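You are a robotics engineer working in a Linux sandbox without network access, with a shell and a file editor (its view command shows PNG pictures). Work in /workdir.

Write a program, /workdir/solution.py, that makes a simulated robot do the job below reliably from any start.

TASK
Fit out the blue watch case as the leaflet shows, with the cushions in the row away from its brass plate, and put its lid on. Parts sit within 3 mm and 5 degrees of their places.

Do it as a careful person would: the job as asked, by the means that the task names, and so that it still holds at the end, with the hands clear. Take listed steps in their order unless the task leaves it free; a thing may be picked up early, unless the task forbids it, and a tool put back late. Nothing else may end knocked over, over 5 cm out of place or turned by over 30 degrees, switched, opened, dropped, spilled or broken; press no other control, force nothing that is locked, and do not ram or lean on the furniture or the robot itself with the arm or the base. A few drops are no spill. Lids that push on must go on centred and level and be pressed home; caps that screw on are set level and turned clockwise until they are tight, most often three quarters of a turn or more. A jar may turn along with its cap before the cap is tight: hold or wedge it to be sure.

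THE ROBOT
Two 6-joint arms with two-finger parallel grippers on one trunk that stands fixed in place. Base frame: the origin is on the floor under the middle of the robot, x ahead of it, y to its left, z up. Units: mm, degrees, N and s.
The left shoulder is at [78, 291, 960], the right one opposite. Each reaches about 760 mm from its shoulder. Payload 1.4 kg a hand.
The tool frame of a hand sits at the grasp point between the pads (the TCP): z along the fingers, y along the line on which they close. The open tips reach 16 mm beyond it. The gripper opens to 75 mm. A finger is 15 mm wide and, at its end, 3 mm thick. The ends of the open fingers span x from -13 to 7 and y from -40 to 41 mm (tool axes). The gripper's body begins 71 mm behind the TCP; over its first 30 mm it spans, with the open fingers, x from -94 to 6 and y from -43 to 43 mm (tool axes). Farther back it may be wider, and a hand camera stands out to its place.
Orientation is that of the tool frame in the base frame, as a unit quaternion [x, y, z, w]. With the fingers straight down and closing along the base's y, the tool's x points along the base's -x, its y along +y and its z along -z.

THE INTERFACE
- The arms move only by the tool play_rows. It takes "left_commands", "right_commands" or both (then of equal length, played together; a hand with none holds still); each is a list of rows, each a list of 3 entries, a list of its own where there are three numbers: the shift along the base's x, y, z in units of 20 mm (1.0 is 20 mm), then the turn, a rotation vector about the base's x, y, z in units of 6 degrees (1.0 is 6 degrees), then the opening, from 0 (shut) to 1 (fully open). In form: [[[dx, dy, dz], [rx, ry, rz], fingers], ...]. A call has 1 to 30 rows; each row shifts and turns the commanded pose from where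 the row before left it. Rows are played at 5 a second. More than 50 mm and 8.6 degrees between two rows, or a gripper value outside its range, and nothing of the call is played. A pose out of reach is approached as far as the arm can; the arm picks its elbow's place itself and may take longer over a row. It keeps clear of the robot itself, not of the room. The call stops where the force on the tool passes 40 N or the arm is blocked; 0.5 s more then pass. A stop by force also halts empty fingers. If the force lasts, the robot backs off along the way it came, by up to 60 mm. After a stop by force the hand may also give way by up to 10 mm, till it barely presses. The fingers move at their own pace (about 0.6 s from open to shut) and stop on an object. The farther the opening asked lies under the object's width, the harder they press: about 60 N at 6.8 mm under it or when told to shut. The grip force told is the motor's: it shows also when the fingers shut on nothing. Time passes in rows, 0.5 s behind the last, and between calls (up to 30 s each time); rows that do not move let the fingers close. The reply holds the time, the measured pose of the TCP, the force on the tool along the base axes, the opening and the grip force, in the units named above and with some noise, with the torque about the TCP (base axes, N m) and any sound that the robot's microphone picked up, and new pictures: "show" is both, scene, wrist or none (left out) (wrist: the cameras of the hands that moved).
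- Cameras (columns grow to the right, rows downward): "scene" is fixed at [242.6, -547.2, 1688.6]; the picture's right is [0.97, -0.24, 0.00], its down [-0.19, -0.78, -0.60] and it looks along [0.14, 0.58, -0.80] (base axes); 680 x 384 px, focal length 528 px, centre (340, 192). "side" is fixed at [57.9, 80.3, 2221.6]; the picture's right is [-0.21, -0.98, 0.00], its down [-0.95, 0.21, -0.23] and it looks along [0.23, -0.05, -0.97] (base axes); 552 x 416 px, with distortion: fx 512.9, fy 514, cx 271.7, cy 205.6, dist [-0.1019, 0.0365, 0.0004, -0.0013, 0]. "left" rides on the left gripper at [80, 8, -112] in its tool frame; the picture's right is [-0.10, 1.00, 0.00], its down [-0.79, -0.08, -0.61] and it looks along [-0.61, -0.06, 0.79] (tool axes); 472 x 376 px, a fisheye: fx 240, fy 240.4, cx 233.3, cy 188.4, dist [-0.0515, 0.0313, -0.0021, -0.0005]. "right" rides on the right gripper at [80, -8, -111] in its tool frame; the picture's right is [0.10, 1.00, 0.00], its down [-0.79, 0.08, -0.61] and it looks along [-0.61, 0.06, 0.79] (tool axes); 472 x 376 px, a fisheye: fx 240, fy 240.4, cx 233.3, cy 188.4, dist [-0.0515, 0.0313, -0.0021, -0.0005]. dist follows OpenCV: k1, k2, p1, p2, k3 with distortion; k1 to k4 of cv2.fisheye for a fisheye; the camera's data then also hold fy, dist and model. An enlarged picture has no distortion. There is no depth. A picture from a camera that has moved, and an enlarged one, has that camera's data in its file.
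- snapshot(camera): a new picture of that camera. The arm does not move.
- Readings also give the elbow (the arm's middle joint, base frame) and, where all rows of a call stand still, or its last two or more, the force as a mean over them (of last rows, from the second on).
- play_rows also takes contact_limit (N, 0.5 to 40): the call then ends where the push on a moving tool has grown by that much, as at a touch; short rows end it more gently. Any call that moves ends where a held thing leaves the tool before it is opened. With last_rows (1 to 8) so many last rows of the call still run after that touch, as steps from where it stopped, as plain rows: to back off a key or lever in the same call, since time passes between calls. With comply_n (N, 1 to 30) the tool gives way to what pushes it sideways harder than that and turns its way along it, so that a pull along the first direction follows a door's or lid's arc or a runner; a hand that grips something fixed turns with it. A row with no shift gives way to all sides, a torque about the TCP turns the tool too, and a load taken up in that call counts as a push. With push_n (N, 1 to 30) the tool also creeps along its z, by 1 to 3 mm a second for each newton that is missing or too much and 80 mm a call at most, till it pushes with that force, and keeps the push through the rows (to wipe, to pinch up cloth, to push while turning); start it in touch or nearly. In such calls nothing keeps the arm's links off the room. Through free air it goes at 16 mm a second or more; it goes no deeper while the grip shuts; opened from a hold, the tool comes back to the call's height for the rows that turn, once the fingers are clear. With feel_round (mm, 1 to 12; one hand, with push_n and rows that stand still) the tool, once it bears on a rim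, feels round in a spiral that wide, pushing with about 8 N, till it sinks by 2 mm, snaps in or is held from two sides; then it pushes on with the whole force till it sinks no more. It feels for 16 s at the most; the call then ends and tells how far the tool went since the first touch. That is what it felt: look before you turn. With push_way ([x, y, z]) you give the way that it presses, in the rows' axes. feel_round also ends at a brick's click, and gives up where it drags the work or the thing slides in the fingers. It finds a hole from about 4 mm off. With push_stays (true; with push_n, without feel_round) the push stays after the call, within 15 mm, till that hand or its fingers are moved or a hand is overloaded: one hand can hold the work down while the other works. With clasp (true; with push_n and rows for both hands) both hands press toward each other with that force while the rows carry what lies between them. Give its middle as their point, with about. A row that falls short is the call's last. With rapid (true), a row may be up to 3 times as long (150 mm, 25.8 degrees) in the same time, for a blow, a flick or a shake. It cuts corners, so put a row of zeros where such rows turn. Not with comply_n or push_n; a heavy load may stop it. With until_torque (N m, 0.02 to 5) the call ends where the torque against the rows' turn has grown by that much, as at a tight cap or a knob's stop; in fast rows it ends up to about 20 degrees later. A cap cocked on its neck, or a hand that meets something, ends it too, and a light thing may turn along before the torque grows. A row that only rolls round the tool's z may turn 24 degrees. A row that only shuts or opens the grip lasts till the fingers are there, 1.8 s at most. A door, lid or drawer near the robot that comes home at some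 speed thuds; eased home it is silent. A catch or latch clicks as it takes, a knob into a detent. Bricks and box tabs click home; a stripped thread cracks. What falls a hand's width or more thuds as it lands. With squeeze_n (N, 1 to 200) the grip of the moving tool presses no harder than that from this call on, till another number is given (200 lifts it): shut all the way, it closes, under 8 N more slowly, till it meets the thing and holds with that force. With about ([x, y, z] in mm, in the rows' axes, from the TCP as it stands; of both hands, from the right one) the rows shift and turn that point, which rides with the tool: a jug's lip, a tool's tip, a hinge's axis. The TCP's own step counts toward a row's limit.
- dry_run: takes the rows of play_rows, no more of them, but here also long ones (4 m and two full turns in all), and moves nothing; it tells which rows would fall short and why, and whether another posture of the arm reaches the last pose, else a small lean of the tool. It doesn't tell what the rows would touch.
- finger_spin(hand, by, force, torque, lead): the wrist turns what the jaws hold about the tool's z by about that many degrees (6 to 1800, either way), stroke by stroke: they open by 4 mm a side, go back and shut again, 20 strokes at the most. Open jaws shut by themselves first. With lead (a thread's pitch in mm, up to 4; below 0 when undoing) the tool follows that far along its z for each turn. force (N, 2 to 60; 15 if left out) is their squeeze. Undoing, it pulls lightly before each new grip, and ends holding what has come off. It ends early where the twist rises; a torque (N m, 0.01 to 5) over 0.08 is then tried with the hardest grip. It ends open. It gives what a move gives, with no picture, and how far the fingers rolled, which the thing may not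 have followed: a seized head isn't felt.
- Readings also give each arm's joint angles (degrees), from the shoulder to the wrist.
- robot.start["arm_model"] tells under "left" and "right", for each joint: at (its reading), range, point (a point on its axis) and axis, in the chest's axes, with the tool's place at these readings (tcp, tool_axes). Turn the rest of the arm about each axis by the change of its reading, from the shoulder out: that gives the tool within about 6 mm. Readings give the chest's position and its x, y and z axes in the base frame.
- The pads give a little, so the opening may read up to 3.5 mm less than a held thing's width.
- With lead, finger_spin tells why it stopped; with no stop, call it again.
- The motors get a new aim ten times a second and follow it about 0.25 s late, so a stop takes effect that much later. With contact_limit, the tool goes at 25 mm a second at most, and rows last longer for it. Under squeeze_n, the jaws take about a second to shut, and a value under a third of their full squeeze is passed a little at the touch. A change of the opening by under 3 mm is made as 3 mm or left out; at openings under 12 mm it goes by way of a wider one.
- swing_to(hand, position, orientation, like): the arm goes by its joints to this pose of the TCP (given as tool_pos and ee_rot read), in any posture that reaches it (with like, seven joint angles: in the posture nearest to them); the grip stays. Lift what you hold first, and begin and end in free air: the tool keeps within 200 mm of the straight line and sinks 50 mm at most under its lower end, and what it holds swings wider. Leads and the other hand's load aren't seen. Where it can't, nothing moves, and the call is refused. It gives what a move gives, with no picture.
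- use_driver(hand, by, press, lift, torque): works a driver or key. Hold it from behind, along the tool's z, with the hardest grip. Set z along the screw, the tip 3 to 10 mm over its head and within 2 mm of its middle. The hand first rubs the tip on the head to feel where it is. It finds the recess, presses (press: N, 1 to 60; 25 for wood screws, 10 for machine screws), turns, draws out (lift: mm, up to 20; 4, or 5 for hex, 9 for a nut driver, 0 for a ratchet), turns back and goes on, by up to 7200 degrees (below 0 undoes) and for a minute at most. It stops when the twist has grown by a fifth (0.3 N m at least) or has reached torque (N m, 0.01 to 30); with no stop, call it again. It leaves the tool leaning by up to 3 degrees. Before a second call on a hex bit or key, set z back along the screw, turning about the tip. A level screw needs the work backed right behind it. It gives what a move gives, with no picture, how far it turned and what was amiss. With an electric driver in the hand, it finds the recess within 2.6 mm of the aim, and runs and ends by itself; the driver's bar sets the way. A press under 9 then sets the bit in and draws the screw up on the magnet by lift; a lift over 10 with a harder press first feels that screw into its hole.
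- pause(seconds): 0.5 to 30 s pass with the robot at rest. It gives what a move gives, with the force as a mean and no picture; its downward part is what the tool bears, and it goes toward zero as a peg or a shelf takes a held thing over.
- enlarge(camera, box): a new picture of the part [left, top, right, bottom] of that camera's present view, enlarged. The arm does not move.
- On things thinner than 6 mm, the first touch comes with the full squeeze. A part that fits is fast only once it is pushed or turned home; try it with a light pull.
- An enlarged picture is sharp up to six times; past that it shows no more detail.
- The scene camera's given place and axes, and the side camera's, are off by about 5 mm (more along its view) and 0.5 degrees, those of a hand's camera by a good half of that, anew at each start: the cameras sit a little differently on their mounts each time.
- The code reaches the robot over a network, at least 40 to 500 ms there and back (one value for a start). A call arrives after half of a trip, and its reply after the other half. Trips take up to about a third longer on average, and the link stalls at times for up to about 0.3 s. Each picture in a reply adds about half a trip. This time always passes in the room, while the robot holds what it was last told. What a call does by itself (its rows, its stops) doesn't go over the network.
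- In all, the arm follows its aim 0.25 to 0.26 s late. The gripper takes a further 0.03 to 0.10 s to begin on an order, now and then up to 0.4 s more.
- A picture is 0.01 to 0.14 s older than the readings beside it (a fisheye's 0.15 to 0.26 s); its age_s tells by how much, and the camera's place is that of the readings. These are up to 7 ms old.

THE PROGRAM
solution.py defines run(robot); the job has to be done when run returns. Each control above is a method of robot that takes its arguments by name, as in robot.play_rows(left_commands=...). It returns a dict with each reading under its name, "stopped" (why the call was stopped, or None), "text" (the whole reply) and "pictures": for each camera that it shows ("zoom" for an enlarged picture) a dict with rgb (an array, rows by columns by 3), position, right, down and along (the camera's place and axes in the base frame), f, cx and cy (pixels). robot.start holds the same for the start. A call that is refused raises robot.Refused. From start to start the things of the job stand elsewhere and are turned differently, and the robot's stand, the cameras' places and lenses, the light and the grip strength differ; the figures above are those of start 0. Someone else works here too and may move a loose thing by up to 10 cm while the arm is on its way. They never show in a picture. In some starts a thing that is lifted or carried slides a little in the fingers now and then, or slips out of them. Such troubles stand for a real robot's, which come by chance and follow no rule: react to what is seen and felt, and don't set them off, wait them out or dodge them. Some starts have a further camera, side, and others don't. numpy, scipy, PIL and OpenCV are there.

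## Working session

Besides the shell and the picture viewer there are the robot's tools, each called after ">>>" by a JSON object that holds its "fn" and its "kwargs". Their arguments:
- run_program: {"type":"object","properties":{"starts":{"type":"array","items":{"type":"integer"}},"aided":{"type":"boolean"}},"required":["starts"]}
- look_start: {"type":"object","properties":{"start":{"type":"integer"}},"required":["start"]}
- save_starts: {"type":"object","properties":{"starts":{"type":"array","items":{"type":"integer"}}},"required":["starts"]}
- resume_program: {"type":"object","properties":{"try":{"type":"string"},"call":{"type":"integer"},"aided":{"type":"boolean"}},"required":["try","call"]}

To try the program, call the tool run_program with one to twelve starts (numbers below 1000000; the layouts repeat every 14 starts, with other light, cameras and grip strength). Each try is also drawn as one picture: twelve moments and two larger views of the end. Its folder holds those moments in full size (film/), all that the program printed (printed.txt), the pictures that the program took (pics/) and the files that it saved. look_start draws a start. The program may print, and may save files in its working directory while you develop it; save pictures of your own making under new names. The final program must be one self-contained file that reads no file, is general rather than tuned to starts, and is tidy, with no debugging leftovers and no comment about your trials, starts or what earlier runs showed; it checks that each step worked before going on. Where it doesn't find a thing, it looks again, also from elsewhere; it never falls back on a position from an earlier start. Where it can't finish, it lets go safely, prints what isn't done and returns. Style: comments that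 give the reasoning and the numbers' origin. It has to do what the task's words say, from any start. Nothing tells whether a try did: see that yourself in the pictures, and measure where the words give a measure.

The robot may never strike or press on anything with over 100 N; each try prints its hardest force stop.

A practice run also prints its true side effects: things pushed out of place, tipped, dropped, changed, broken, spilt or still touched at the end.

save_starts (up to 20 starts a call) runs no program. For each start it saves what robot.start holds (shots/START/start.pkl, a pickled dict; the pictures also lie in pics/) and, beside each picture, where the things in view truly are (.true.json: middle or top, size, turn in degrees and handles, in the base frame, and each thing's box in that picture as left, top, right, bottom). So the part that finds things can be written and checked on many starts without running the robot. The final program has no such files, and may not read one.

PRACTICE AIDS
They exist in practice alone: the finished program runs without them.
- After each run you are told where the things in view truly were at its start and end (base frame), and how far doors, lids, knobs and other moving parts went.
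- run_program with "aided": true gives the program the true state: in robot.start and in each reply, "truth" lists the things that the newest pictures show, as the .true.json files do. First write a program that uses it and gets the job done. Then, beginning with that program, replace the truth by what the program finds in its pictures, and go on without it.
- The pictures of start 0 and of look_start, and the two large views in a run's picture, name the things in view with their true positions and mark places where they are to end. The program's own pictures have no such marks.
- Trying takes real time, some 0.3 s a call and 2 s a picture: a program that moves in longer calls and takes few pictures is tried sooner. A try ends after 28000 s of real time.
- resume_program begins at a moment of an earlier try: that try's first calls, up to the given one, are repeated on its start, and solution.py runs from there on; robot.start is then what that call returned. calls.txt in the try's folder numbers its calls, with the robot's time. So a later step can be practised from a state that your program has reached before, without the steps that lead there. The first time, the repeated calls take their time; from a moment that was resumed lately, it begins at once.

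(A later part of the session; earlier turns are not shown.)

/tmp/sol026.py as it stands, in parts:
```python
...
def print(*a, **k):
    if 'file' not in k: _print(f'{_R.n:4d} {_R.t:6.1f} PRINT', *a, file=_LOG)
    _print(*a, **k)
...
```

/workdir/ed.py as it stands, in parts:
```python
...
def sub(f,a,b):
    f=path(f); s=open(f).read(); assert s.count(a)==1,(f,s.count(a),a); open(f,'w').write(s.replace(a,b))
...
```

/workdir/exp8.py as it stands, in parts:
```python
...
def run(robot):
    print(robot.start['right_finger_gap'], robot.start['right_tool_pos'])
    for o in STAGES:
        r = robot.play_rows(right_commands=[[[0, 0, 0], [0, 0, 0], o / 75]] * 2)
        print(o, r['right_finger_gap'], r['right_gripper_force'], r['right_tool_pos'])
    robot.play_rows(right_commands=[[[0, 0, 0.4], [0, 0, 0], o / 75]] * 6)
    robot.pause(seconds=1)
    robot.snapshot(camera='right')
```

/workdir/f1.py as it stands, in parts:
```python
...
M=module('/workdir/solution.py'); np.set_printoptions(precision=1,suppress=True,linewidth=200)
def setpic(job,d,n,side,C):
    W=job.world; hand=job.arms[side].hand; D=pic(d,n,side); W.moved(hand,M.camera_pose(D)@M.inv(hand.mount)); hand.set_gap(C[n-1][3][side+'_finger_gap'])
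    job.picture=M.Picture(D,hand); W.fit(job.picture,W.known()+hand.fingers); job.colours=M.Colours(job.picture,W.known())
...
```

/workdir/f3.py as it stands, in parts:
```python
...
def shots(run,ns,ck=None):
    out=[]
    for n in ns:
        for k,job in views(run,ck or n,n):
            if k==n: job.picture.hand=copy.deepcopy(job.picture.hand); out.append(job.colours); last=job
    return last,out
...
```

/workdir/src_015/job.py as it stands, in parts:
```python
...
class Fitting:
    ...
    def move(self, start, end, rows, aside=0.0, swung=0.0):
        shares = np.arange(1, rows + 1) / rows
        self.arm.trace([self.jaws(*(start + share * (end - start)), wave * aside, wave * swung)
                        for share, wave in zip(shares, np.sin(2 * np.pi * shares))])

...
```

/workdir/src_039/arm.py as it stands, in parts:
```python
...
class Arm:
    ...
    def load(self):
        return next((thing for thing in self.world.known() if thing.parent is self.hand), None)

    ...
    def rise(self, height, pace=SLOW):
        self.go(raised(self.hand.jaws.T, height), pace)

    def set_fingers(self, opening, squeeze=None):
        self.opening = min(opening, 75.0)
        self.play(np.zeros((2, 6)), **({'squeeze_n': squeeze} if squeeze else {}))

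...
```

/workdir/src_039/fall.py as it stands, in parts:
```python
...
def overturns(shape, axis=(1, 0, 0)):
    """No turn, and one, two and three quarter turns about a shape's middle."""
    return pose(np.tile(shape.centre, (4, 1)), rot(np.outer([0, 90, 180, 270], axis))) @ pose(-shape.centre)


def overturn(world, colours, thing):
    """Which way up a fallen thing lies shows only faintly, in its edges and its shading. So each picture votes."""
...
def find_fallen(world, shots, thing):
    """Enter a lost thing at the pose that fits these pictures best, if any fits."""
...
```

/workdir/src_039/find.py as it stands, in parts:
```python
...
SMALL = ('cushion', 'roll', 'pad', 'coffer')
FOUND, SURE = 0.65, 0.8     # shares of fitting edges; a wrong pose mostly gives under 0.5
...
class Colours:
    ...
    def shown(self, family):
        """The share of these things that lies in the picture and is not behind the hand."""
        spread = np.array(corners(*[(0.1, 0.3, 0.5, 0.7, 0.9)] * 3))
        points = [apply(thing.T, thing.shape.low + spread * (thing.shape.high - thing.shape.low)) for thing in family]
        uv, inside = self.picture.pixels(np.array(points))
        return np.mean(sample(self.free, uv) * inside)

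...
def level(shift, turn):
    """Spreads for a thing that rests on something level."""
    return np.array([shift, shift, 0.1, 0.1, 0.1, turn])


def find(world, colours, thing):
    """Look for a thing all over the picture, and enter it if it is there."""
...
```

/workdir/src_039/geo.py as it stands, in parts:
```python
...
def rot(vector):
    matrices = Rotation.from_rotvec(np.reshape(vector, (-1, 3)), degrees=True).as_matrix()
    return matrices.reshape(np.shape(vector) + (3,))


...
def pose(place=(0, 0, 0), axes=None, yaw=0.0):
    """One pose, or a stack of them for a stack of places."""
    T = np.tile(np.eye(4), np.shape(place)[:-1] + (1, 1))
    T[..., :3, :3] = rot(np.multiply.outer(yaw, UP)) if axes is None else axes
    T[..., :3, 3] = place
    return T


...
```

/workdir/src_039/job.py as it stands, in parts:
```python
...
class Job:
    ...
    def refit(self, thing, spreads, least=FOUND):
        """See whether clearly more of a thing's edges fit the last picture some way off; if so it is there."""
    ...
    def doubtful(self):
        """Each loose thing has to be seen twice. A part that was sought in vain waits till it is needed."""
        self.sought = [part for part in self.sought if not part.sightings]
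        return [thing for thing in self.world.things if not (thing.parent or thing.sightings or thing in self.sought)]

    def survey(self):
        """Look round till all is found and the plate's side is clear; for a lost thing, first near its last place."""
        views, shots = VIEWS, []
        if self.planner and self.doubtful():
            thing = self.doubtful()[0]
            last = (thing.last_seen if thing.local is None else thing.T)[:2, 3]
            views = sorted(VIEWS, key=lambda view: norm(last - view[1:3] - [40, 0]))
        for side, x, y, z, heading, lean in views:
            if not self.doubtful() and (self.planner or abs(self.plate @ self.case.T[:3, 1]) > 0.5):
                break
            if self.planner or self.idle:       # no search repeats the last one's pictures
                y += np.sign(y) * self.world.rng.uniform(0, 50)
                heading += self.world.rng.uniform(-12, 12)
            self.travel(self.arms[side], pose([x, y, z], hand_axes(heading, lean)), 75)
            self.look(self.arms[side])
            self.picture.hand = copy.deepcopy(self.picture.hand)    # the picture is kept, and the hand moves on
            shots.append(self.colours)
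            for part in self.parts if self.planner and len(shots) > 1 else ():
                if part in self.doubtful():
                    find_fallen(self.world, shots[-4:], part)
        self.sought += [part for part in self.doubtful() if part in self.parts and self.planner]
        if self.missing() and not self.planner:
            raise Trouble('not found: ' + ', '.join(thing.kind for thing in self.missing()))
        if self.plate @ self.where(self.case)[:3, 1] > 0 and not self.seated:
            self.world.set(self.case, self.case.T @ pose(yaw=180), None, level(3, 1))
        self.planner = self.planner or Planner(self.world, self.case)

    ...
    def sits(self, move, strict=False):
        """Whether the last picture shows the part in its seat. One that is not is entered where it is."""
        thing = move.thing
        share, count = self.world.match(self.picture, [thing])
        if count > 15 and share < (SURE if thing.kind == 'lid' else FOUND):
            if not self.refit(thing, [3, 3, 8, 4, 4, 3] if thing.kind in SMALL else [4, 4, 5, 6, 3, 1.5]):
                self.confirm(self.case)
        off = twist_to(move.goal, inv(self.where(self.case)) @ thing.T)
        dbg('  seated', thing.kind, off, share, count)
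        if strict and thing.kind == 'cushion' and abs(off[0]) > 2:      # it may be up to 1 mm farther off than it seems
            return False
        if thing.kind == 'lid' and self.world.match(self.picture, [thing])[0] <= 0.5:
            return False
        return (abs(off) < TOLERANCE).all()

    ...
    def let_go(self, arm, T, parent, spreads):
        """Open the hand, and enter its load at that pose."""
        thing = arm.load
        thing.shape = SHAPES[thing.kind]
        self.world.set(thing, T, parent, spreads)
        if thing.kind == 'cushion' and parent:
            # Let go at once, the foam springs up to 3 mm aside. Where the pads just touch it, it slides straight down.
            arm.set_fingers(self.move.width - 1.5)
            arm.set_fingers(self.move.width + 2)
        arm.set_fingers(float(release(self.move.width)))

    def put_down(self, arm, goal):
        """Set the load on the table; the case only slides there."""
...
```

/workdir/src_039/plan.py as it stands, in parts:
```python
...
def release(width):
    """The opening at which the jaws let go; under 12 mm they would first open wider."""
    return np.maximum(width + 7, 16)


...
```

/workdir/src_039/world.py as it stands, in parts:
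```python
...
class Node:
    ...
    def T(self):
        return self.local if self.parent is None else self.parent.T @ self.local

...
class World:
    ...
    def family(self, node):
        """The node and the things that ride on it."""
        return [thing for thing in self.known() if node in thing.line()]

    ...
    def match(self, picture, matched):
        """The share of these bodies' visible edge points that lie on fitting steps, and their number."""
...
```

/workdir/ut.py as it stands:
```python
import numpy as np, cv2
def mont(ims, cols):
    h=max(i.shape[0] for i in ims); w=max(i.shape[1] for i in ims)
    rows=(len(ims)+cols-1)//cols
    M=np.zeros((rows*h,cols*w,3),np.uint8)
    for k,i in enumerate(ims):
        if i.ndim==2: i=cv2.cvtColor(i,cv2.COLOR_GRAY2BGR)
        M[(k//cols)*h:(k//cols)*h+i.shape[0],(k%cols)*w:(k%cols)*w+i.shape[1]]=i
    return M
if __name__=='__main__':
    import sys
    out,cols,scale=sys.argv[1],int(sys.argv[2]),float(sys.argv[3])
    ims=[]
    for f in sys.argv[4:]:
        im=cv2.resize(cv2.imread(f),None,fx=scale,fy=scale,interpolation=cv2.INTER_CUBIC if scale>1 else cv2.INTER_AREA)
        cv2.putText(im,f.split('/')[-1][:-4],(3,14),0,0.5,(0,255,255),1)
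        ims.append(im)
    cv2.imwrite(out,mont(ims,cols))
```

View /workdir/v426c.png

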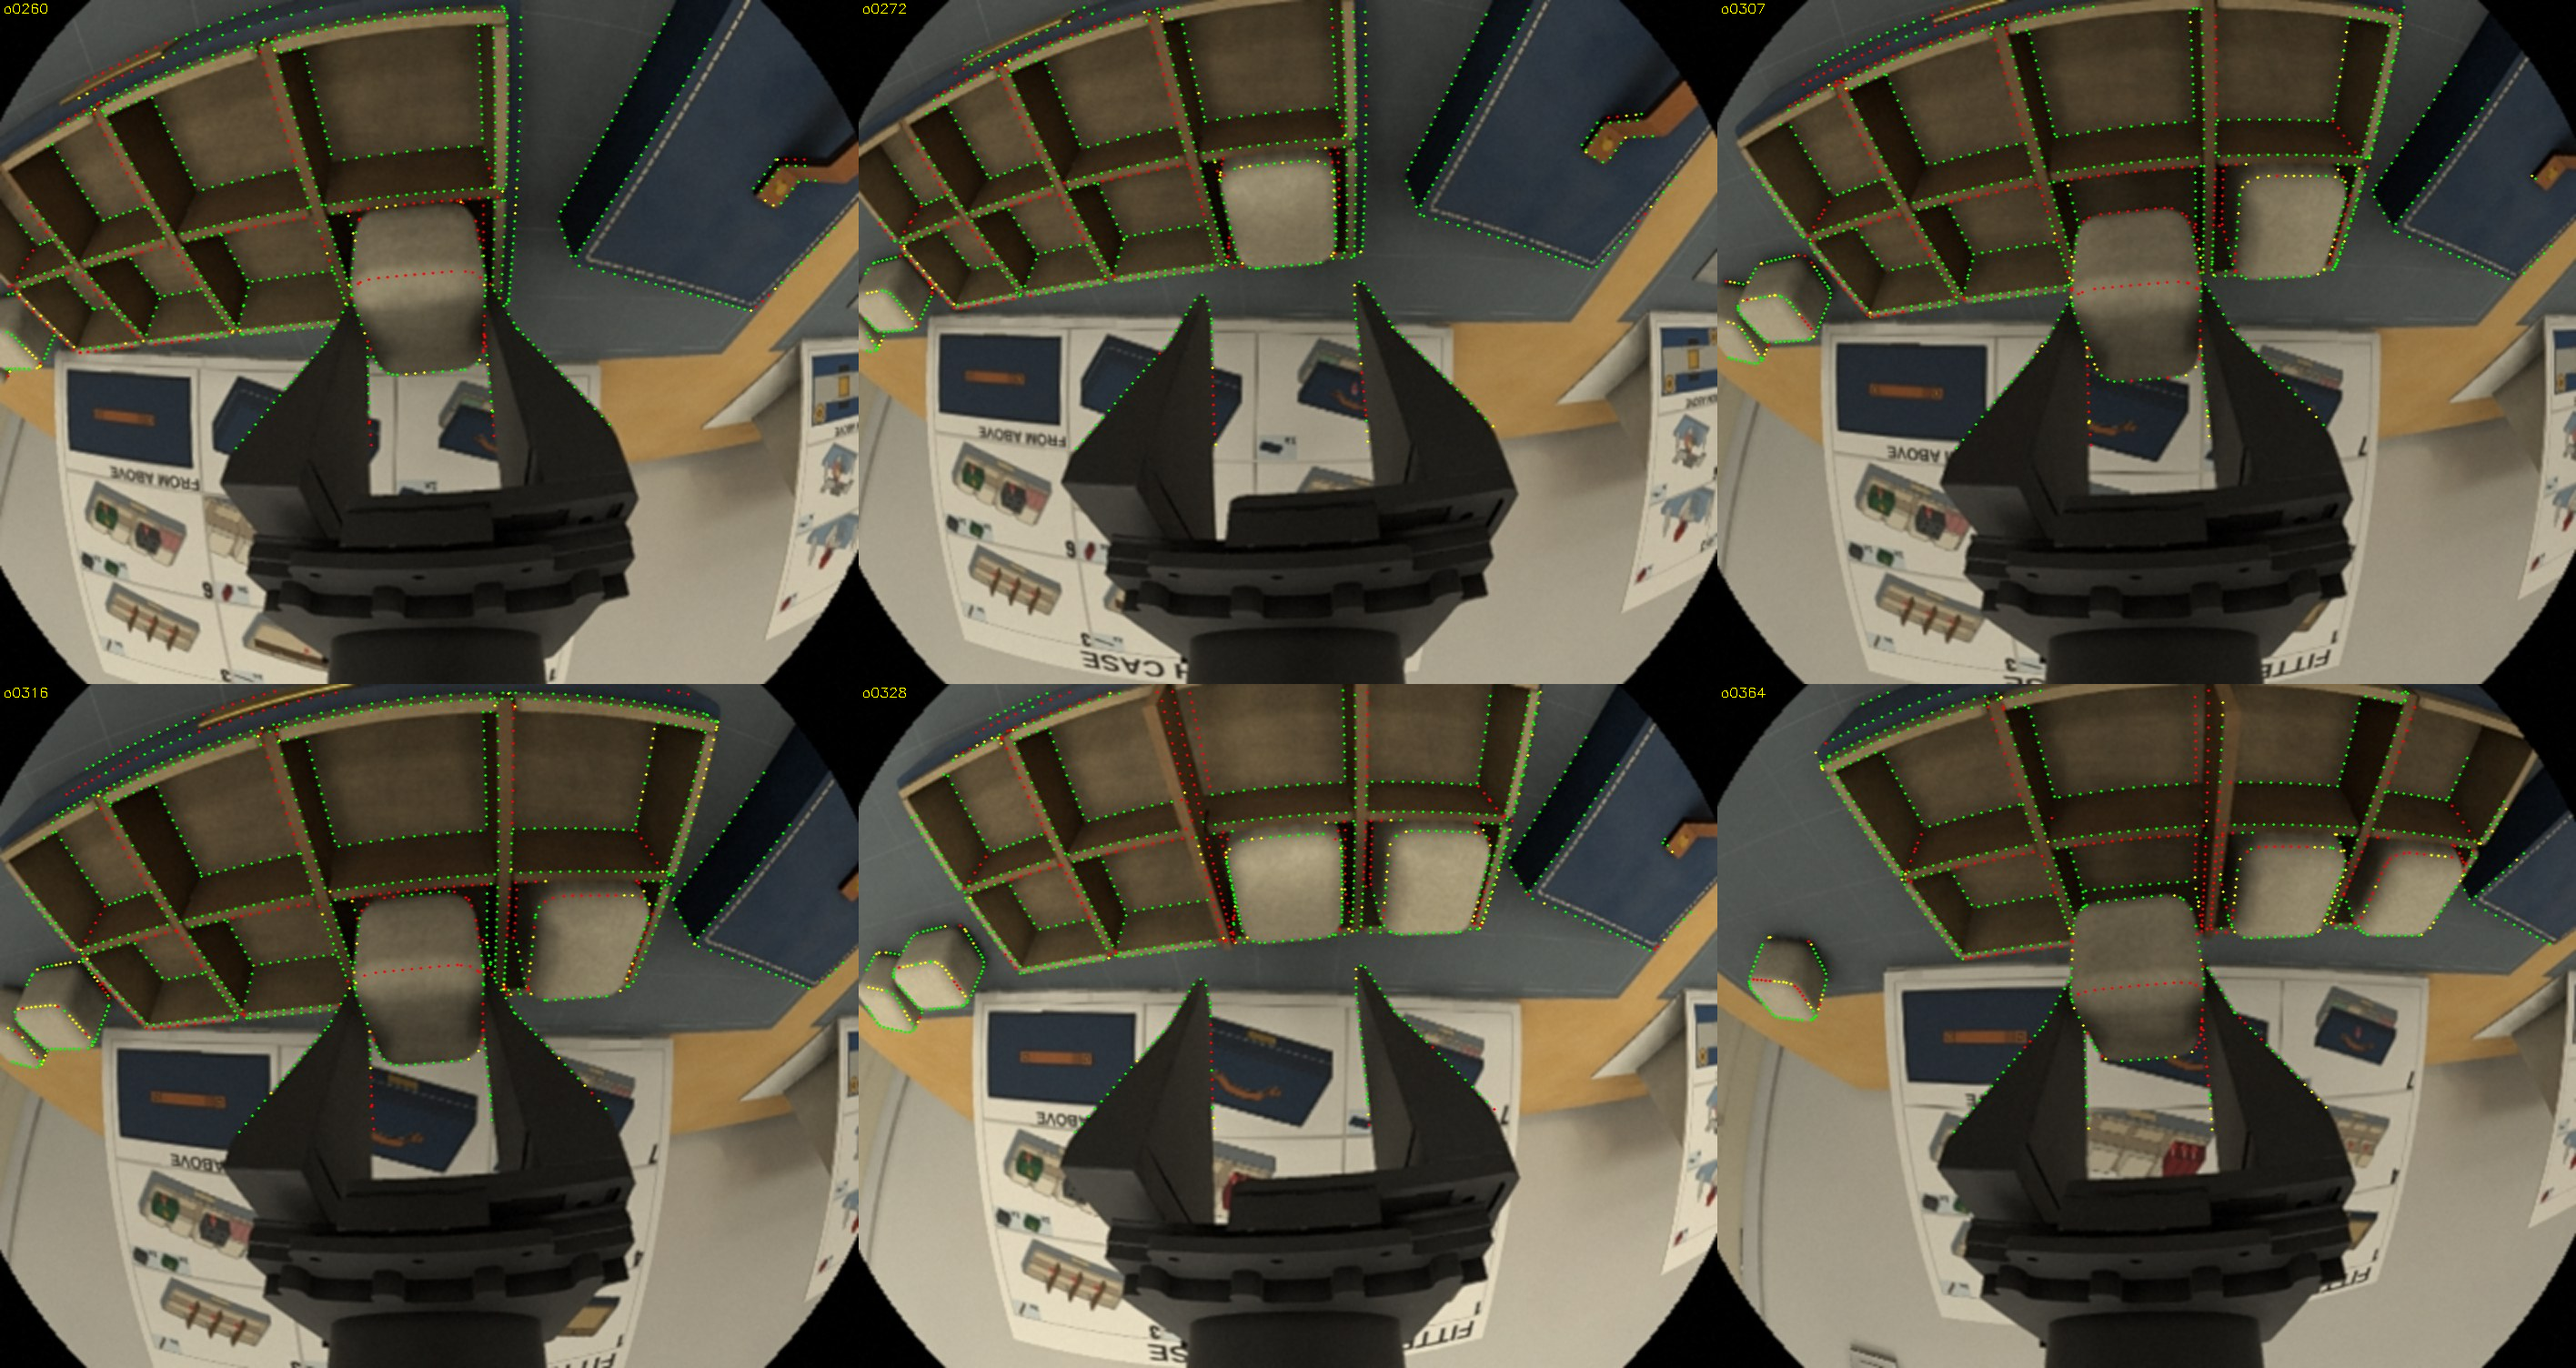

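```bash
cd /workdir; sed -n 8,135p src/plan.py; grep -n "def drop" -A22 src/plan.py; sed -n 305,335p src/plan.py; python3 - <<'E'
import pickle,numpy as np
C={c[0]:c for c in pickle.load(open('runs/039_start426/calls.pkl','rb'))}
for n in list(range(320,329))+list(range(377,386))+list(range(264,272)):
    c=C[n]
    r=[x for x in c if isinstance(x,dict) and 'left_tool_pos' in x]
    if r:
        r=r[0]; print(n,c[1],r['left_tool_pos'],r['left_finger_gap'],r['left_ft_force'],r.get('left_mean force'),r['left_gripper_force'])
E
```

```text
SEATS = ([('long divider', pose([0, 0, FLOOR]))]
         + [('short divider', pose([x, 0, FLOOR], yaw=90)) for x in (-PITCH, 0, PITCH)]
         + [('cushion', pose([x, 30, FLOOR])) for x in CELLS]
         + [('roll', pose([CELLS[0] + x, -30, FLOOR])) for x in (-18.6, 18.6, 0)]
         + [('pad', pose([CELLS[1], -30, FLOOR])), ('coffer', pose([CELLS[3], -30, FLOOR])),
            ('lid', pose([0, 0, SHELL]))])

# These come down tilted toward the dividers, which give way and are lower than the liner: mm on their 55.
DIPS = {'roll': (0, 9), 'pad': (-9, 9), 'coffer': (-9, 9)}

HIGH = 2.5          # a hold of this cost serves to take a part out of the case again
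ROUGH = 3           # a hold of this cost only serves to fetch a thing from the end of the arm's reach
# Where the fingertips go on each kind: x, y, z, the headings, the width between the pads, a cost. The
# jaws close across the heading and turn a thing square if that is askew. At heading 0 the camera
# is on the side of -x. Each hold also serves after the turns that leave the thing alike.
HOLDS = {
    'long divider': [(x, 0, z, (0,), 4, abs(x + 22) / 50) for x, z in
                     ((-90, 9), (-75, 9), (-45, 13.5), (-20, 9), (15, 9), (45, 13.5), (75, 9))],
    'short divider': [(x, 0, 13.5, (0,), 4, abs(x - 30) / 80) for x in (-42, -26, 30, 42)],
    'cushion': [(0, 0, 27, (90,), 44, 0), (0, 0, 27, (0,), 54.5, 0.5), (0, 0, 33, (90,), 44, HIGH),
                (0, 0, 36, (90,), 44, HIGH), (0, 0, 26, (68, 112), 54, ROUGH), (0, 0, 26, both(22), 60, ROUGH)],
    'roll': [(0, 0, 26, (90,), 18, 0), (0, 0, 26, (0,), 55, 0.5), (0, 0, 34, (0,), 55, HIGH),
             (0, 0, 25, (68, 112), 25, ROUGH)],
    'pad': [(0, 0, 27, (0,), 55, 0), (0, 0, 34, (0,), 55, HIGH)],
    'coffer': [(0, 0, 20, (0,), 55, 0)],
    'lid': [(x, 0, 42, (0,), 16, abs(x) / 10) for x in (-10, 0, 10)]
           + [(x, 0, 40, (-22, 0, 22), 22, ROUGH) for x in both(22)],
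    'case': [(x, y, 20, (0,), 8.5, abs(x) / 90) for x in CELLS for y in both(62.2)]
            + [(x, y, 20, (90,), 8.5, 1) for x in both(122.2) for y in both(30)],
}
LEANS = (-10, 0, 10, 20, 28, 35, 42, 48, 54, 60, 66)
# A fallen part is taken from any side: the height aimed at, the heading, the width, how far the tips stop short.
ANYHOW = {'cushion': [(21, 90, 44, (-3, 5)), (21, 0, 54.5, (-3, 5))], 'pad': [(20, 0, 55, (0, 9))],
          'roll': [(20, 90, 18, (0, 9)), (20, 0, 55, (0,))], 'coffer': [(15, 0, 55, (0, 6)), (33, 0, 12.8, (0,))]}
# Where none of these will do, the jaws close on its foot and its top: their distance, and again how far short.
ENDWISE = {'coffer': (29.6, (12, 20)), 'pad': (39.7, (8, 18)), 'roll': (41.2, (0, 4))}
# A divider that lies flat is taken by its edges, at these x.
EDGEWISE = {'long divider': (-80, -30, 30, 80), 'short divider': (-45, -20, 20, 45)}
TIP = 16.0          # from the TCP to the fingertips
DROP = 24.0         # a part let go this far above its seat is still 4 mm deep between the dividers
HOVER = 45.0        # a hand looks from this far above where it grips or lets go

# The leaflet leans back behind the case; this is the room that it may take, with y away from the robot.
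LEAFLET = Shape(Solid(prism([(95, 0), (300, 0), (300, 250), (220, 250)], both(170)) @ rot([0, 0, -90]), 'paper'))


def alike(kind):
    """The turns after which a kind looks the same."""
    return [pose(yaw=yaw) for yaw in range(0, 360, SYMMETRY.get(kind, 180))]


class Grips:
    """All ways to hold a kind: the jaws' poses in its axes, their widths and costs."""

    def __init__(self, kind):
        rows = [(pose([x, y, z], hand_axes(heading, lean)), width, lean, cost)
                for x, y, z, headings, width, cost in HOLDS[kind] for heading in headings for lean in LEANS]
        # The grips for fallen parts get an endless lean, which rules them out for the others.
        rows += [(pose(z * UP, hand_axes(heading, lean)) @ pose(-short * UP), width, np.inf, 1 + short / 8 + (z > 30))
                 for z, heading, width, shorts in ANYHOW.get(kind, ())
                 for short in shorts for lean in range(0, 360, 10)]
        height, shorts = ENDWISE.get(kind, (0, ()))
        rows += [(pose(height / 2 * UP, rot(turn * UP) @ rot([side, 0, 0])) @ pose(-short * UP), height, np.inf, 4)
                 for short in shorts for side in both(90) for turn in range(0, SYMMETRY.get(kind, 180), 15)]
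        rows += [(pose([x, 0, 13.85], rot([side, 0, 0])) @ pose(UP * (0.8 + abs(lean) / 10), hand_axes(0, lean)),
                  27.7, np.inf, 1)
                 for x in EDGEWISE.get(kind, ()) for side in both(90) for lean in range(-15, 61, 15)]
        rows = [(turn @ tips @ pose(-TIP * UP), *rest) for turn in alike(kind) for tips, *rest in rows]
        self.local, self.width, lean, self.hold = map(np.array, zip(*rows))
        self.opening = np.minimum(self.width + np.where(self.hold == HIGH, 10, 16), 75.0)
        self.rough = self.hold == ROUGH
        self.cost = self.hold + ((lean - 12) / 22) ** 2     # a little lean shows both the thing and its place best
        self.seat_cost = np.where(self.rough, np.inf, self.cost)
        if kind in SMALL:       # with much lean the camera looks along the cell's top, and can't judge its distance
            self.seat_cost += (np.maximum(lean - 22, 0) / 12) ** 2
        if kind in ('cushion', 'roll'):     # they have play along the case's x, so the jaws must centre them that way
            self.seat_cost[abs(self.local[:, 0, 1]) < 0.5] = np.inf


GRIPS = {kind: Grips(kind) for kind in HOLDS}


def release(width):
    """The opening at which the jaws let go; under 12 mm they would first open wider."""
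    return np.maximum(width + 7, 16)


def hand_parts(gap):
    """Points on the hand in the tool's axes. Those on its body and camera lie 6 mm outside them."""
    stations = np.vstack([np.linspace(*FINGER[:2], 9), np.linspace(*FINGER[1:], 7)[1:]])
    fingers = [[(x, side * (gap / 2 + y), z) for z, x0, x1, y0, y1 in stations for x in (x0, x1) for y in (y0, y1)]
               for side in both(1)]
    body = corners((-100, -60, -20, 16), (-62, -31, 0, 31, 62), (-58, -105))
    camera = corners((62, 80, 98), (-26, -9, 9, 26), (-94, -112, -130))
    return *fingers, body, camera


def hand_points(gap):
    return np.vstack(hand_parts(gap))


def outline(shape):
    """Points every 10 mm round a shape's footprint, a little above its foot."""
    low, high = shape.low, shape.high
    xs, ys = (np.linspace(low[k], high[k], int((high[k] - low[k]) / 10) + 2) for k in (0, 1))
    return np.array(corners(xs, ys[[0, -1]], (8, 20)) + corners(xs[[0, -1]], ys, (8, 20)))


def clearance(points, obstacles, enough=12.0):
    """The least distance of each set of points from the obstacles, as far as it is under enough."""
    flat = points.reshape(-1, 3)
    least = np.full(len(flat), enough)
    for shape, T in obstacles:
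        local = apply(inv(T), flat)
        near = np.flatnonzero(((local > shape.low - enough) & (local < shape.high + enough)).all(1))
        for solid in shape.solids if len(near) else ():
            distance = (local[near] @ solid.planes[:, :3].T + solid.planes[:, 3]).max(1)
            least[near] = np.minimum(least[near], distance)
    return least.reshape(points.shape[:-1]).min(-1)


def reach_cost(hand, jaws, rise=HOVER, least=3):
    """Nothing with 35 mm to spare. A nearly stretched arm swings, and has no room for corrections."""
    spare = np.minimum(hand.spare(jaws), hand.spare(raised(jaws, rise)))
    return np.where(spare > least, (np.maximum(35 - spare, 0) / 12) ** 2, np.inf)


def entry_cost(hand, kind, case, goal, grips, rise=55, least=3):
211:    def drop(self, thing, goal, local, width):
212-        """How far above a seat the hand must let go, for its fingers to stay off the walls and the other parts."""
213-        heights = np.arange(0.0, 30)
214-        jaws = (self.case.T @ pose(np.outer(heights, UP)) @ goal)[:, None] @ local
215-        gaps = np.broadcast_to(release(width), jaws.shape[:2])
216-        room = self.room(jaws.reshape(-1, 4, 4), gaps.ravel(), self.obstacles([thing])).reshape(gaps.shape)
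217-        return np.where(room[-1] > 0.5, ((room <= 0.5) * (heights + 1)[:, None]).max(0), np.inf)
218-
219-    def seat_costs(self, thing, seat):
220-        """The seat's poses that look alike, and for each hand the cost of each of them with each grip."""
221-        grips = GRIPS[thing.kind]
222-        goals = np.array([SEATS[seat][1] @ turn for turn in alike(thing.kind)])
223-        costs = {}
224-        for hand in self.world.hands:
225-            costs[hand] = entry_cost(hand, thing.kind, self.case.T, goals, grips.local) + grips.seat_cost
226-            for goal, cost in zip(goals, costs[hand]):
227-                maybe = np.isfinite(cost)
228-                if maybe.any():
229-                    drop = self.drop(thing, goal, grips.local[maybe], grips.width[maybe])
230-                    cost[maybe] += np.where(drop < (DROP if thing.kind in SMALL else 4), drop / 8, np.inf)
231-        return goals, costs
232-
233-    def take_costs(self, thing, without=()):
                moves[-1].then = last_move(cost, taker, then)
        return cheapest(moves)

    def halfway(self, thing, spots, taking, ending):
        """For each hand, the best move that lays a fallen part on its side, where one more move can stand it up."""
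        grips, shape, obstacles, moves = GRIPS[thing.kind], thing.shape, self.obstacles([thing]), []
        sides = [laid_down(shape, turn) for axis in np.eye(3)[:2] for turn in overturns(shape, axis)[1::2]]
        poses = raised(spots, -TABLE_Z) @ np.resize(sides, spots.shape)
        slant = slant_cost(poses[:, None] @ grips.local) + grips.hold
        usable = {hand: np.isfinite(slant + np.minimum(taking[hand], ending[hand])) for hand in taking}
        there = {hand: self.table_cost(hand, thing.kind, poses, obstacles, usable[hand]) + slant for hand in taking}
        onward = np.min([there[hand] + ending[hand] for hand in there], (0, 2))
        for hand, first in taking.items():
            total = (first + there[hand]) / 2 + onward[:, None] + 2
            where, grip = np.unravel_index(total.argmin(), total.shape)
            moves.append(Move(total.min(), hand, thing, grip, poses[where]))
            moves[-1].origin = None, poses[where]
        return moves

    def anywhere(self, move):
        """A free spot on which a hand can lay its load as it holds it: upright if it can, or on any side."""
        thing, shape, spots = move.thing, move.thing.shape, self.free_spots(move.thing)
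        sides = [laid_down(shape, turn) for axis in np.eye(3)[:2] for turn in overturns(shape, axis)]
        poses = raised(spots, -TABLE_Z) @ np.resize(sides, spots.shape)
        held = np.arange(len(GRIPS[thing.kind].cost)) == move.grip
        cost = self.table_cost(move.hand, thing.kind, poses, self.obstacles([thing]), held)[:, move.grip]
        cost += slant_cost(poses @ move.local) + 20 * (1 - poses[:, 2, 2])
        return poses[cost.argmin()]

    def meeting(self, thing, giver, taker, *costs):
        """The cost, the two grips and the pose for passing a thing on, between the arms and well above the table."""
320 play_rows [561.5, 162.1, 799.9] 39.0 [0.8, -0.2, -0.5] [0.46, -0.09, 0.04] 9.2
321 play_rows [562.4, 162.2, 796.4] 39.0 [-0.1, -0.5, 0.2] [0.09, -0.06, 0.14] 8.7
322 play_rows [562.7, 162.1, 793.4] 39.0 [0.6, 0.2, 0.1] [-0.07, -0.03, 0.03] 8.3
323 play_rows [563.3, 162.4, 790.3] 42.2 [0.7, -0.2, 0.6] [0.34, 0.07, 0.26] 1.7
324 play_rows [561.5, 162.9, 787.9] 46.4 [-0.7, -0.7, -0.8] [0.05, 0.01, 0.53] 0.0
325 play_rows [561.9, 162.2, 788.9] 50.2 [-0.9, -0.1, -0.8] [-1.47, 0.16, -0.46] 0.1
326 play_rows [562.5, 161.8, 840.8] 51.5 [-1.5, 0.5, 0.4] None 0.0
327 pause [562.6, 161.7, 840.9] 51.5 [-0.6, 0.2, 0.7] [-0.23, 0.0, 0.05] 0.0
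377 play_rows [558.1, 104.3, 799.5] 40.6 [0.5, 0.3, 0.0] [0.57, -0.18, 0.17] 4.9
378 play_rows [558.0, 104.0, 797.8] 40.6 [-0.6, 0.9, 0.9] [-0.08, 0.22, 0.05] 5.0
379 play_rows [558.7, 104.5, 793.8] 40.6 [1.2, -1.0, -0.2] [-0.62, 0.2, -0.04] 5.0
380 play_rows [556.3, 104.9, 791.3] 43.5 [0.1, 0.2, 0.5] [1.01, -0.4, 0.0] 0.6
381 play_rows [556.0, 104.9, 791.0] 45.8 [-1.4, 0.2, 0.2] [-0.01, -0.19, 0.24] 0.0
382 play_rows [556.0, 104.3, 790.4] 48.6 [-0.6, 0.5, 1.8] [0.22, -0.16, 1.08] 0.0
383 play_rows [557.5, 103.1, 839.6] 50.6 [0.7, 0.5, 0.7] None 0.1
384 pause [557.5, 103.1, 839.6] 50.6 [1.4, -0.4, -1.0] [0.07, 0.05, 0.02] 0.2
264 play_rows [558.1, 222.4, 801.6] 40.6 [0.4, 0.1, 0.6] [-0.26, -0.06, 0.02] 4.8
265 play_rows [557.3, 222.8, 797.5] 40.6 [0.8, -0.1, 0.6] [0.12, 0.18, 0.06] 4.6
266 play_rows [557.6, 222.3, 791.7] 40.6 [0.4, 0.2, 0.6] [-0.84, 0.08, 0.04] 5.0
267 play_rows [558.8, 222.5, 792.9] 43.5 [1.3, 0.0, 0.2] [-0.69, 0.2, 0.18] 0.6
268 play_rows [558.5, 221.8, 791.5] 45.4 [1.5, 0.2, -0.4] [0.66, -0.27, 0.14] 0.0
269 play_rows [558.6, 221.2, 791.6] 50.2 [-0.2, 0.1, 0.4] [-0.28, -0.25, 0.28] 0.0
270 play_rows [558.2, 220.9, 839.6] 50.6 [-0.4, 0.4, -0.6] None 0.0
271 pause [558.2, 220.9, 839.6] 50.6 [0.1, 0.6, -0.5] [0.03, 0.07, -0.02] 0.1
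```

```bash
cd /workdir; cp -r src src_040pre; cat t25.py | head -30; cat f1.py | head -40; sed -n 20,60p src/shapes.py; cat > e40.py <<'E'
from ed import *
sub('job', """            arm.set_fingers(self.move.width + 2)
        arm.set_fingers(float(release(self.move.width)))
""", """            arm.set_fingers(self.move.width + 2)
            arm.rise(12)        # opened wider down there, a finger could rub on a divider and draw it up
        arm.set_fingers(float(release(self.move.width)))
""")
sub('job', """        thing = move.thing
        share, count = self.world.match(self.picture, [thing])
        if count > 15 and share < (SURE""", """        thing = move.thing
        if thing.kind in SMALL and self.world.match(self.picture, self.world.family(self.case))[0] < FOUND:
            self.refit(self.case, level(6, 2))      # the hand may have dragged it along
        share, count = self.world.match(self.picture, [thing])
        if count > 15 and share < (SURE""")
sub('job', """                if part in self.doubtful():
                    find_fallen(self.world, shots[-4:], part)
""", """                # One that seems to stand upright is doubted only by two pictures that show it well.
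                views = 2 if part.local is None else sum(shot.shown([part]) > 0.7 for shot in shots[-4:])
                if part in self.doubtful() and views > 1:
                    find_fallen(self.world, shots[-4:], part)
""".replace('views', 'clear'))
sub('fall', '''    """No turn, and one, two and three quarter turns about a shape's middle."""
    return pose(np.tile(shape.centre, (4, 1)), rot(np.outer([0, 90, 180, 270], axis))) @ pose(-shape.centre)
''', '''    """No turn, and one, two and three quarter turns about the middle of a shape's body, less any knob or strap."""
    body = np.vstack([solid.points for solid in shape.solids if solid.paint == shape.solids[0].paint])
    middle = (body.min(0) + body.max(0)) / 2
    return pose(np.tile(middle, (4, 1)), rot(np.outer([0, 90, 180, 270], axis))) @ pose(-middle)
''')
E
python3 e40.py && python3 build.py dev; grep -n "MOVE\|PRINT" runs/039_start435/dbg.txt | cut -c1-170 | head -20
```

```text
from f1 import *
d='/workdir/runs/032_start403'; C={c[0]:c for c in pickle.load(open(d+'/calls.pkl','rb'))}
for n in (7,31,51):
    job=load(M,d,41); setpic(job,d,n,'left',C); W=job.world; col=job.colours; P=job.picture
    lid=job.parts[-1]; before=W.save()
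    lid.local=M.pose(M.UP*M.TABLE_Z); fam=[lid]
    pr=M.proposals(col,fam,np.arange(0,180,10)); print(n,'camera',P.camera[:3,3],'proposals',np.array(pr[:8]))
    for x,y,yaw in pr[:4]+[(792,222,139)]:
        W.restore(before); W.set(lid,M.pose([x,y,M.TABLE_Z],yaw=yaw),None,M.level(7,4)); W.tie(lid,P); sh=col.shown(fam); W.fit(P,fam)
        print('  ',x,y,yaw,'shown',round(sh,2),'match',W.match(P,fam),'agree',col.agreement(W,fam),lid.T[:3,3],M.yaw_of(lid.T))
"""Offline: fallen-thing search on recorded pictures. scenes() yields (name, job, kinds)."""
import sys,pickle,glob,time,cv2,numpy as np
from replay import module
from inhand import pic, load
from ut import mont
M=module('/workdir/solution.py'); np.set_printoptions(precision=1,suppress=True,linewidth=200)
def setpic(job,d,n,side,C):
    W=job.world; hand=job.arms[side].hand; D=pic(d,n,side); W.moved(hand,M.camera_pose(D)@M.inv(hand.mount)); hand.set_gap(C[n-1][3][side+'_finger_gap'])
    job.picture=M.Picture(D,hand); W.fit(job.picture,W.known()+hand.fingers); job.colours=M.Colours(job.picture,W.known())
def views(run,ck,last,forget=()):
    d='/workdir/runs/'+run; C={c[0]:c for c in pickle.load(open(d+'/calls.pkl','rb'))}
    for n in range(ck,last+1):
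        if n in C and C[n][1]=='snapshot':
            job=load(M,d,ck)
            for t in job.world.things:
                if t.local is not None and (isinstance(t.parent,M.Hand) or getattr(t,'dropped',0) or t.kind in forget): job.world.forget(t)
            setpic(job,d,n,C[n][2]['camera'],C); yield n,job
def draw(job,things,box=None,z=3):
    P,W=job.picture,job.world; im=cv2.resize(P.rgb[...,::-1].astype(np.uint8),None,fx=z,fy=z,interpolation=cv2.INTER_CUBIC)
    L=M.Lines(P,W.bodies(P.hand),things)
    if len(L.uv):
        L.scan(3); pl,w=L.nearest(np.zeros(len(L.uv)),1.5)
        for uv,p,ww in zip(L.uv,pl,w): cv2.circle(im,tuple(np.rint(((uv+.5)*z-.5)*16).astype(int)),16,(0,255,0) if ww>.25 and abs(p)<1.2 else (0,0,255),-1,cv2.LINE_AA,4)
    c=np.clip(P.pixels(M.apply(things[0].T,things[0].shape.centre))[0],box,P.size-box).astype(int)*z
    return im[c[1]-box*z:c[1]+box*z,c[0]-box*z:c[0]+box*z].copy()


class Solid:
    """The convex hull of some points: its faces for rays and clearances, its edges for matching."""

    def __init__(self, points, paint, matched=True):
        self.points = np.asarray(points, float)
        self.paint = PAINTS.index(paint)
        hull = ConvexHull(self.points)
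        self.planes = hull.equations[np.unique(hull.equations.round(4), axis=0, return_index=True)[1]]
        self.triangles, self.normals = self.points[hull.simplices], hull.equations[:, :3]
        self.low, self.high = self.points.min(0), self.points.max(0)
        self.centre = (self.low + self.high) / 2
        self.radius = norm(self.points - self.centre).max()
        self.edges = []
        for a, (ends, neighbours) in enumerate(zip(hull.simplices, hull.neighbors)):
            for k, b in enumerate(neighbours):
                na, nb = hull.equations[a, :3], hull.equations[b, :3]
                if matched and a < b and na @ nb < 0.9999:
                    self.edges.append(np.r_[self.points[np.delete(ends, k)].ravel(), na, nb])


class Shape:
    def __init__(self, *solids):
        self.solids = solids
        self.points = np.vstack([s.points for s in solids])
        self.low, self.high = self.points.min(0), self.points.max(0)
        self.centre = (self.low + self.high) / 2
        self.edges = np.array([e for s in solids for e in s.edges]).reshape(-1, 4, 3)

    def skin(self, count, rng):
        """Points spread over the surface, with their normals and paints."""
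        triangles, normals, paints = map(np.concatenate, zip(*[
            (s.triangles, s.normals, [s.paint] * len(s.normals)) for s in self.solids]))
        ends = np.cumsum(norm(np.cross(triangles[:, 1] - triangles[:, 0], triangles[:, 2] - triangles[:, 0])))
        which = np.searchsorted(ends, (np.arange(count) + 0.5) / count * ends[-1])
        return np.einsum('nk,nkj->nj', rng.dirichlet([1] * 3, count), triangles[which]), normals[which], paints[which]


def corners(xs, ys, zs):
    return list(itertools.product(xs, ys, zs))
2349 lines
9:  20   42.0 === MOVE case left lean 10 seat None cost -16.79 from [567.2 128.4 740. ] to [509.8 111.7 740. ] wall 120
17:  35   69.5 === MOVE long divider left lean 10 seat 0 cost 0.05 from [416.3  92.7 748.1] to [0. 0. 6.] wall 207
56:  81  144.5 === MOVE short divider left lean 28 seat 1 cost 0.53 from [383.7  92.9 748. ] to [-60.   0.   6.] wall 426
89: 126  217.2 === MOVE short divider left lean 28 seat 2 cost 0.53 from [351.6  93.1 748.1] to [0. 0. 6.] wall 596
123: 173  298.6 === MOVE short divider left lean 28 seat 3 cost 0.53 from [318.3  93.8 748.2] to [60.  0.  6.] wall 809
157: 220  379.3 === MOVE cushion right lean 10 seat None cost 3.16 from [ 356.8 -249.   740.1] to [392.4 -41.1 740. ] wall 1030
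163: 240  418.1 === MOVE cushion left lean 10 seat 4 cost 0.63 from [392.6 -40.4 740. ] to [-90.  30.   6.] wall 1128
191: 283  488.6 === MOVE cushion right lean 10 seat None cost 3.13 from [ 534.3 -173.7  739.6] to [397.9 -35.3 740. ] wall 1328
197: 302  523.5 === MOVE cushion left lean 20 seat 5 cost 0.63 from [396.  -36.1 740. ] to [-30.  30.   6.] wall 1402
221: 341  590.5 === MOVE cushion right lean 28 seat None cost 3.24 from [542.3 -91.7 739.5] to [448.8 -59.6 740. ] wall 1563
227: 360  625.1 === MOVE cushion left lean 20 seat 6 cost 0.78 from [447.9 -63.  740. ] to [30. 30.  6.] wall 1648
250: 397  688.1 === MOVE pad right lean 28 seat None cost 3.34 from [ 614.8 -179.3  740.5] to [382.4 -26.  740. ] wall 1848
256: 417  725.7 === MOVE cushion right lean 54 seat None cost 7.71 from [ 738.5 -153.3  738.7] to [371.2 228.8 740. ] wall 1940
263: 428  748.8 PRINT Setback: stopped in row 19 (right hand): the held thing left the tool; the commanded pose is now the measured one.
265: 432  753.4 PRINT The cushion has slipped out of the hand.
278: 472  943.4 PRINT Setback: not found: cushion.
291: 516 1162.5 PRINT Setback: not found: cushion.
306: 560 1366.3 PRINT Setback: not found: cushion.
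320: 602 1565.3 PRINT Setback: not found: cushion.
333: 645 1770.3 PRINT Setback: not found: cushion.
```

```bash
cd /workdir; (timeout 170 python3 fake.py 6 > fake6.txt 2>&1 &) ; cat > t40.py <<'E'
from f1 import *
d='/workdir/runs/039_start428'; C={c[0]:c for c in pickle.load(open(d+'/calls.pkl','rb'))}
import os
cks=sorted(int(f[2:6]) for f in os.listdir(d) if f.startswith('ck')); print(cks)
def vote(ck,ns):
    job=load(M,d,ck); cof=[p for p in job.parts if p.kind=='coffer'][0]
    print('ck',ck,None if cof.local is None else (cof.T[:3,3],cof.T[2,:3]))
    for n in ns:
        setpic(job,d,n,C[n][2]['camera'],C); M.overturn(job.world,job.colours,cof); print(' ',n,cof.T[:3,3],cof.T[2,:3],cof.lead)
vote(139,[147])
vote(760,[764])
job=load(M,d,128); cof=[p for p in job.parts if p.kind=='coffer'][0]
for n in (133,136):
    setpic(job,d,n,'right',C)
    if cof.local is None: print('find',M.find(job.world,job.colours,cof))
    print(n,cof.T[:3,3],job.colours.shown([cof]))
d='/workdir/runs/039_start426'; C={c[0]:c for c in pickle.load(open(d+'/calls.pkl','rb'))}
job=load(M,d,388); 
for n in (388,):
    setpic(job,d,n,'left',C); print(job.world.match(job.picture,job.world.family(job.case)), job.case.T[:3,3]); 
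    print(job.sits(job.seated[5],True), job.case.T[:3,3])
d='/workdir/runs/039_start435'; C={c[0]:c for c in pickle.load(open(d+'/calls.pkl','rb'))}
for n in range(424,432):
    r=C[n][3]
    if 'right_tool_pos' in r: print(n,C[n][1],r['right_tool_pos'],r['right_finger_gap'])
E
timeout 100 python3 t40.py 2>&1 | tail -30; sed -n 256,266p runs/039_start435/dbg.txt | cut -c1-200
```

```text
[0, 34, 81, 128, 139, 177, 230, 277, 296, 333, 359, 398, 424, 461, 486, 527, 568, 588, 636, 661, 697, 716, 760, 780, 785, 800, 815, 831, 846, 863, 878, 895, 910, 926, 941, 956, 972, 987]
ck 139 (array([ 474.6, -235.6,  777.5]), array([-0.2, -0.1, -1. ]))
  147 [ 481.2 -237.1  746.1] [-0.1  0.   1. ] 0.16958973814146364
ck 760 (array([ 410.2, -192.1,  749.3]), array([-0., -0.,  1.]))
  764 [ 410.1 -191.9  749.4] [-0. -0.  1.] 3.7597921770592273
find True
133 [ 482.5 -233.6  740. ] 1.0
136 [ 482.8 -233.8  740. ] 0.353209
(np.float64(0.317815303347572), np.float64(542.2213985504189)) [532.5 139.8 740.7]
True [522.9 139.  740.7]
424 play_rows [721.9, -156.8, 766.2] 41.4
425 pause [721.9, -156.8, 766.2] 41.4
427 play_rows [720.2, -157.7, 783.7] 41.4
428 play_rows [368.6, 205.5, 833.5] 11.2
429 pause [368.7, 205.5, 833.5] 0.0
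430 pause [368.8, 205.5, 833.6] 0.0
431 pause [368.8, 205.5, 833.6] 0.0
 417  725.7 === MOVE cushion right lean 54 seat None cost 7.71 from [ 738.5 -153.3  738.7] to [371.2 228.8 740. ] wall 1940
 420  732.7 refit no cushion 43 (0.59, 44.52) (0.63, 43.16) [ 0.  -0.2  0.   0.1  0.1 -0.7]
 422  736.5 grip short [ 0.6  1.9  4.1  0.4 -0.3  0.3] [ 1. -0.  0.]
 423  737.5 grip error [-0.9 -2.8 -0.1 -0.4  0.2 -0.3] [-0.4  0.  -0. ]
 426  740.9 gap 41.4 44.0 in hand [-1.2  0.5 -1.6 -0.6 -0.1  0.3]
 428  748.8 STOPPED stopped in row 19 (right hand): the held thing left the tool; the commanded pose is now the measured one
 428  748.8 SOUND heard: thud
 428  748.8 PRINT Setback: stopped in row 19 (right hand): the held thing left the tool; the commanded pose is now the measured one.
 428  748.8 checkpoint 
 432  753.4 PRINT The cushion has slipped out of the hand.
 440  769.0 search cushion 2 16 0.6 [489.7 569.8 761.8] [ 3.2 -5.8  7.5]
```

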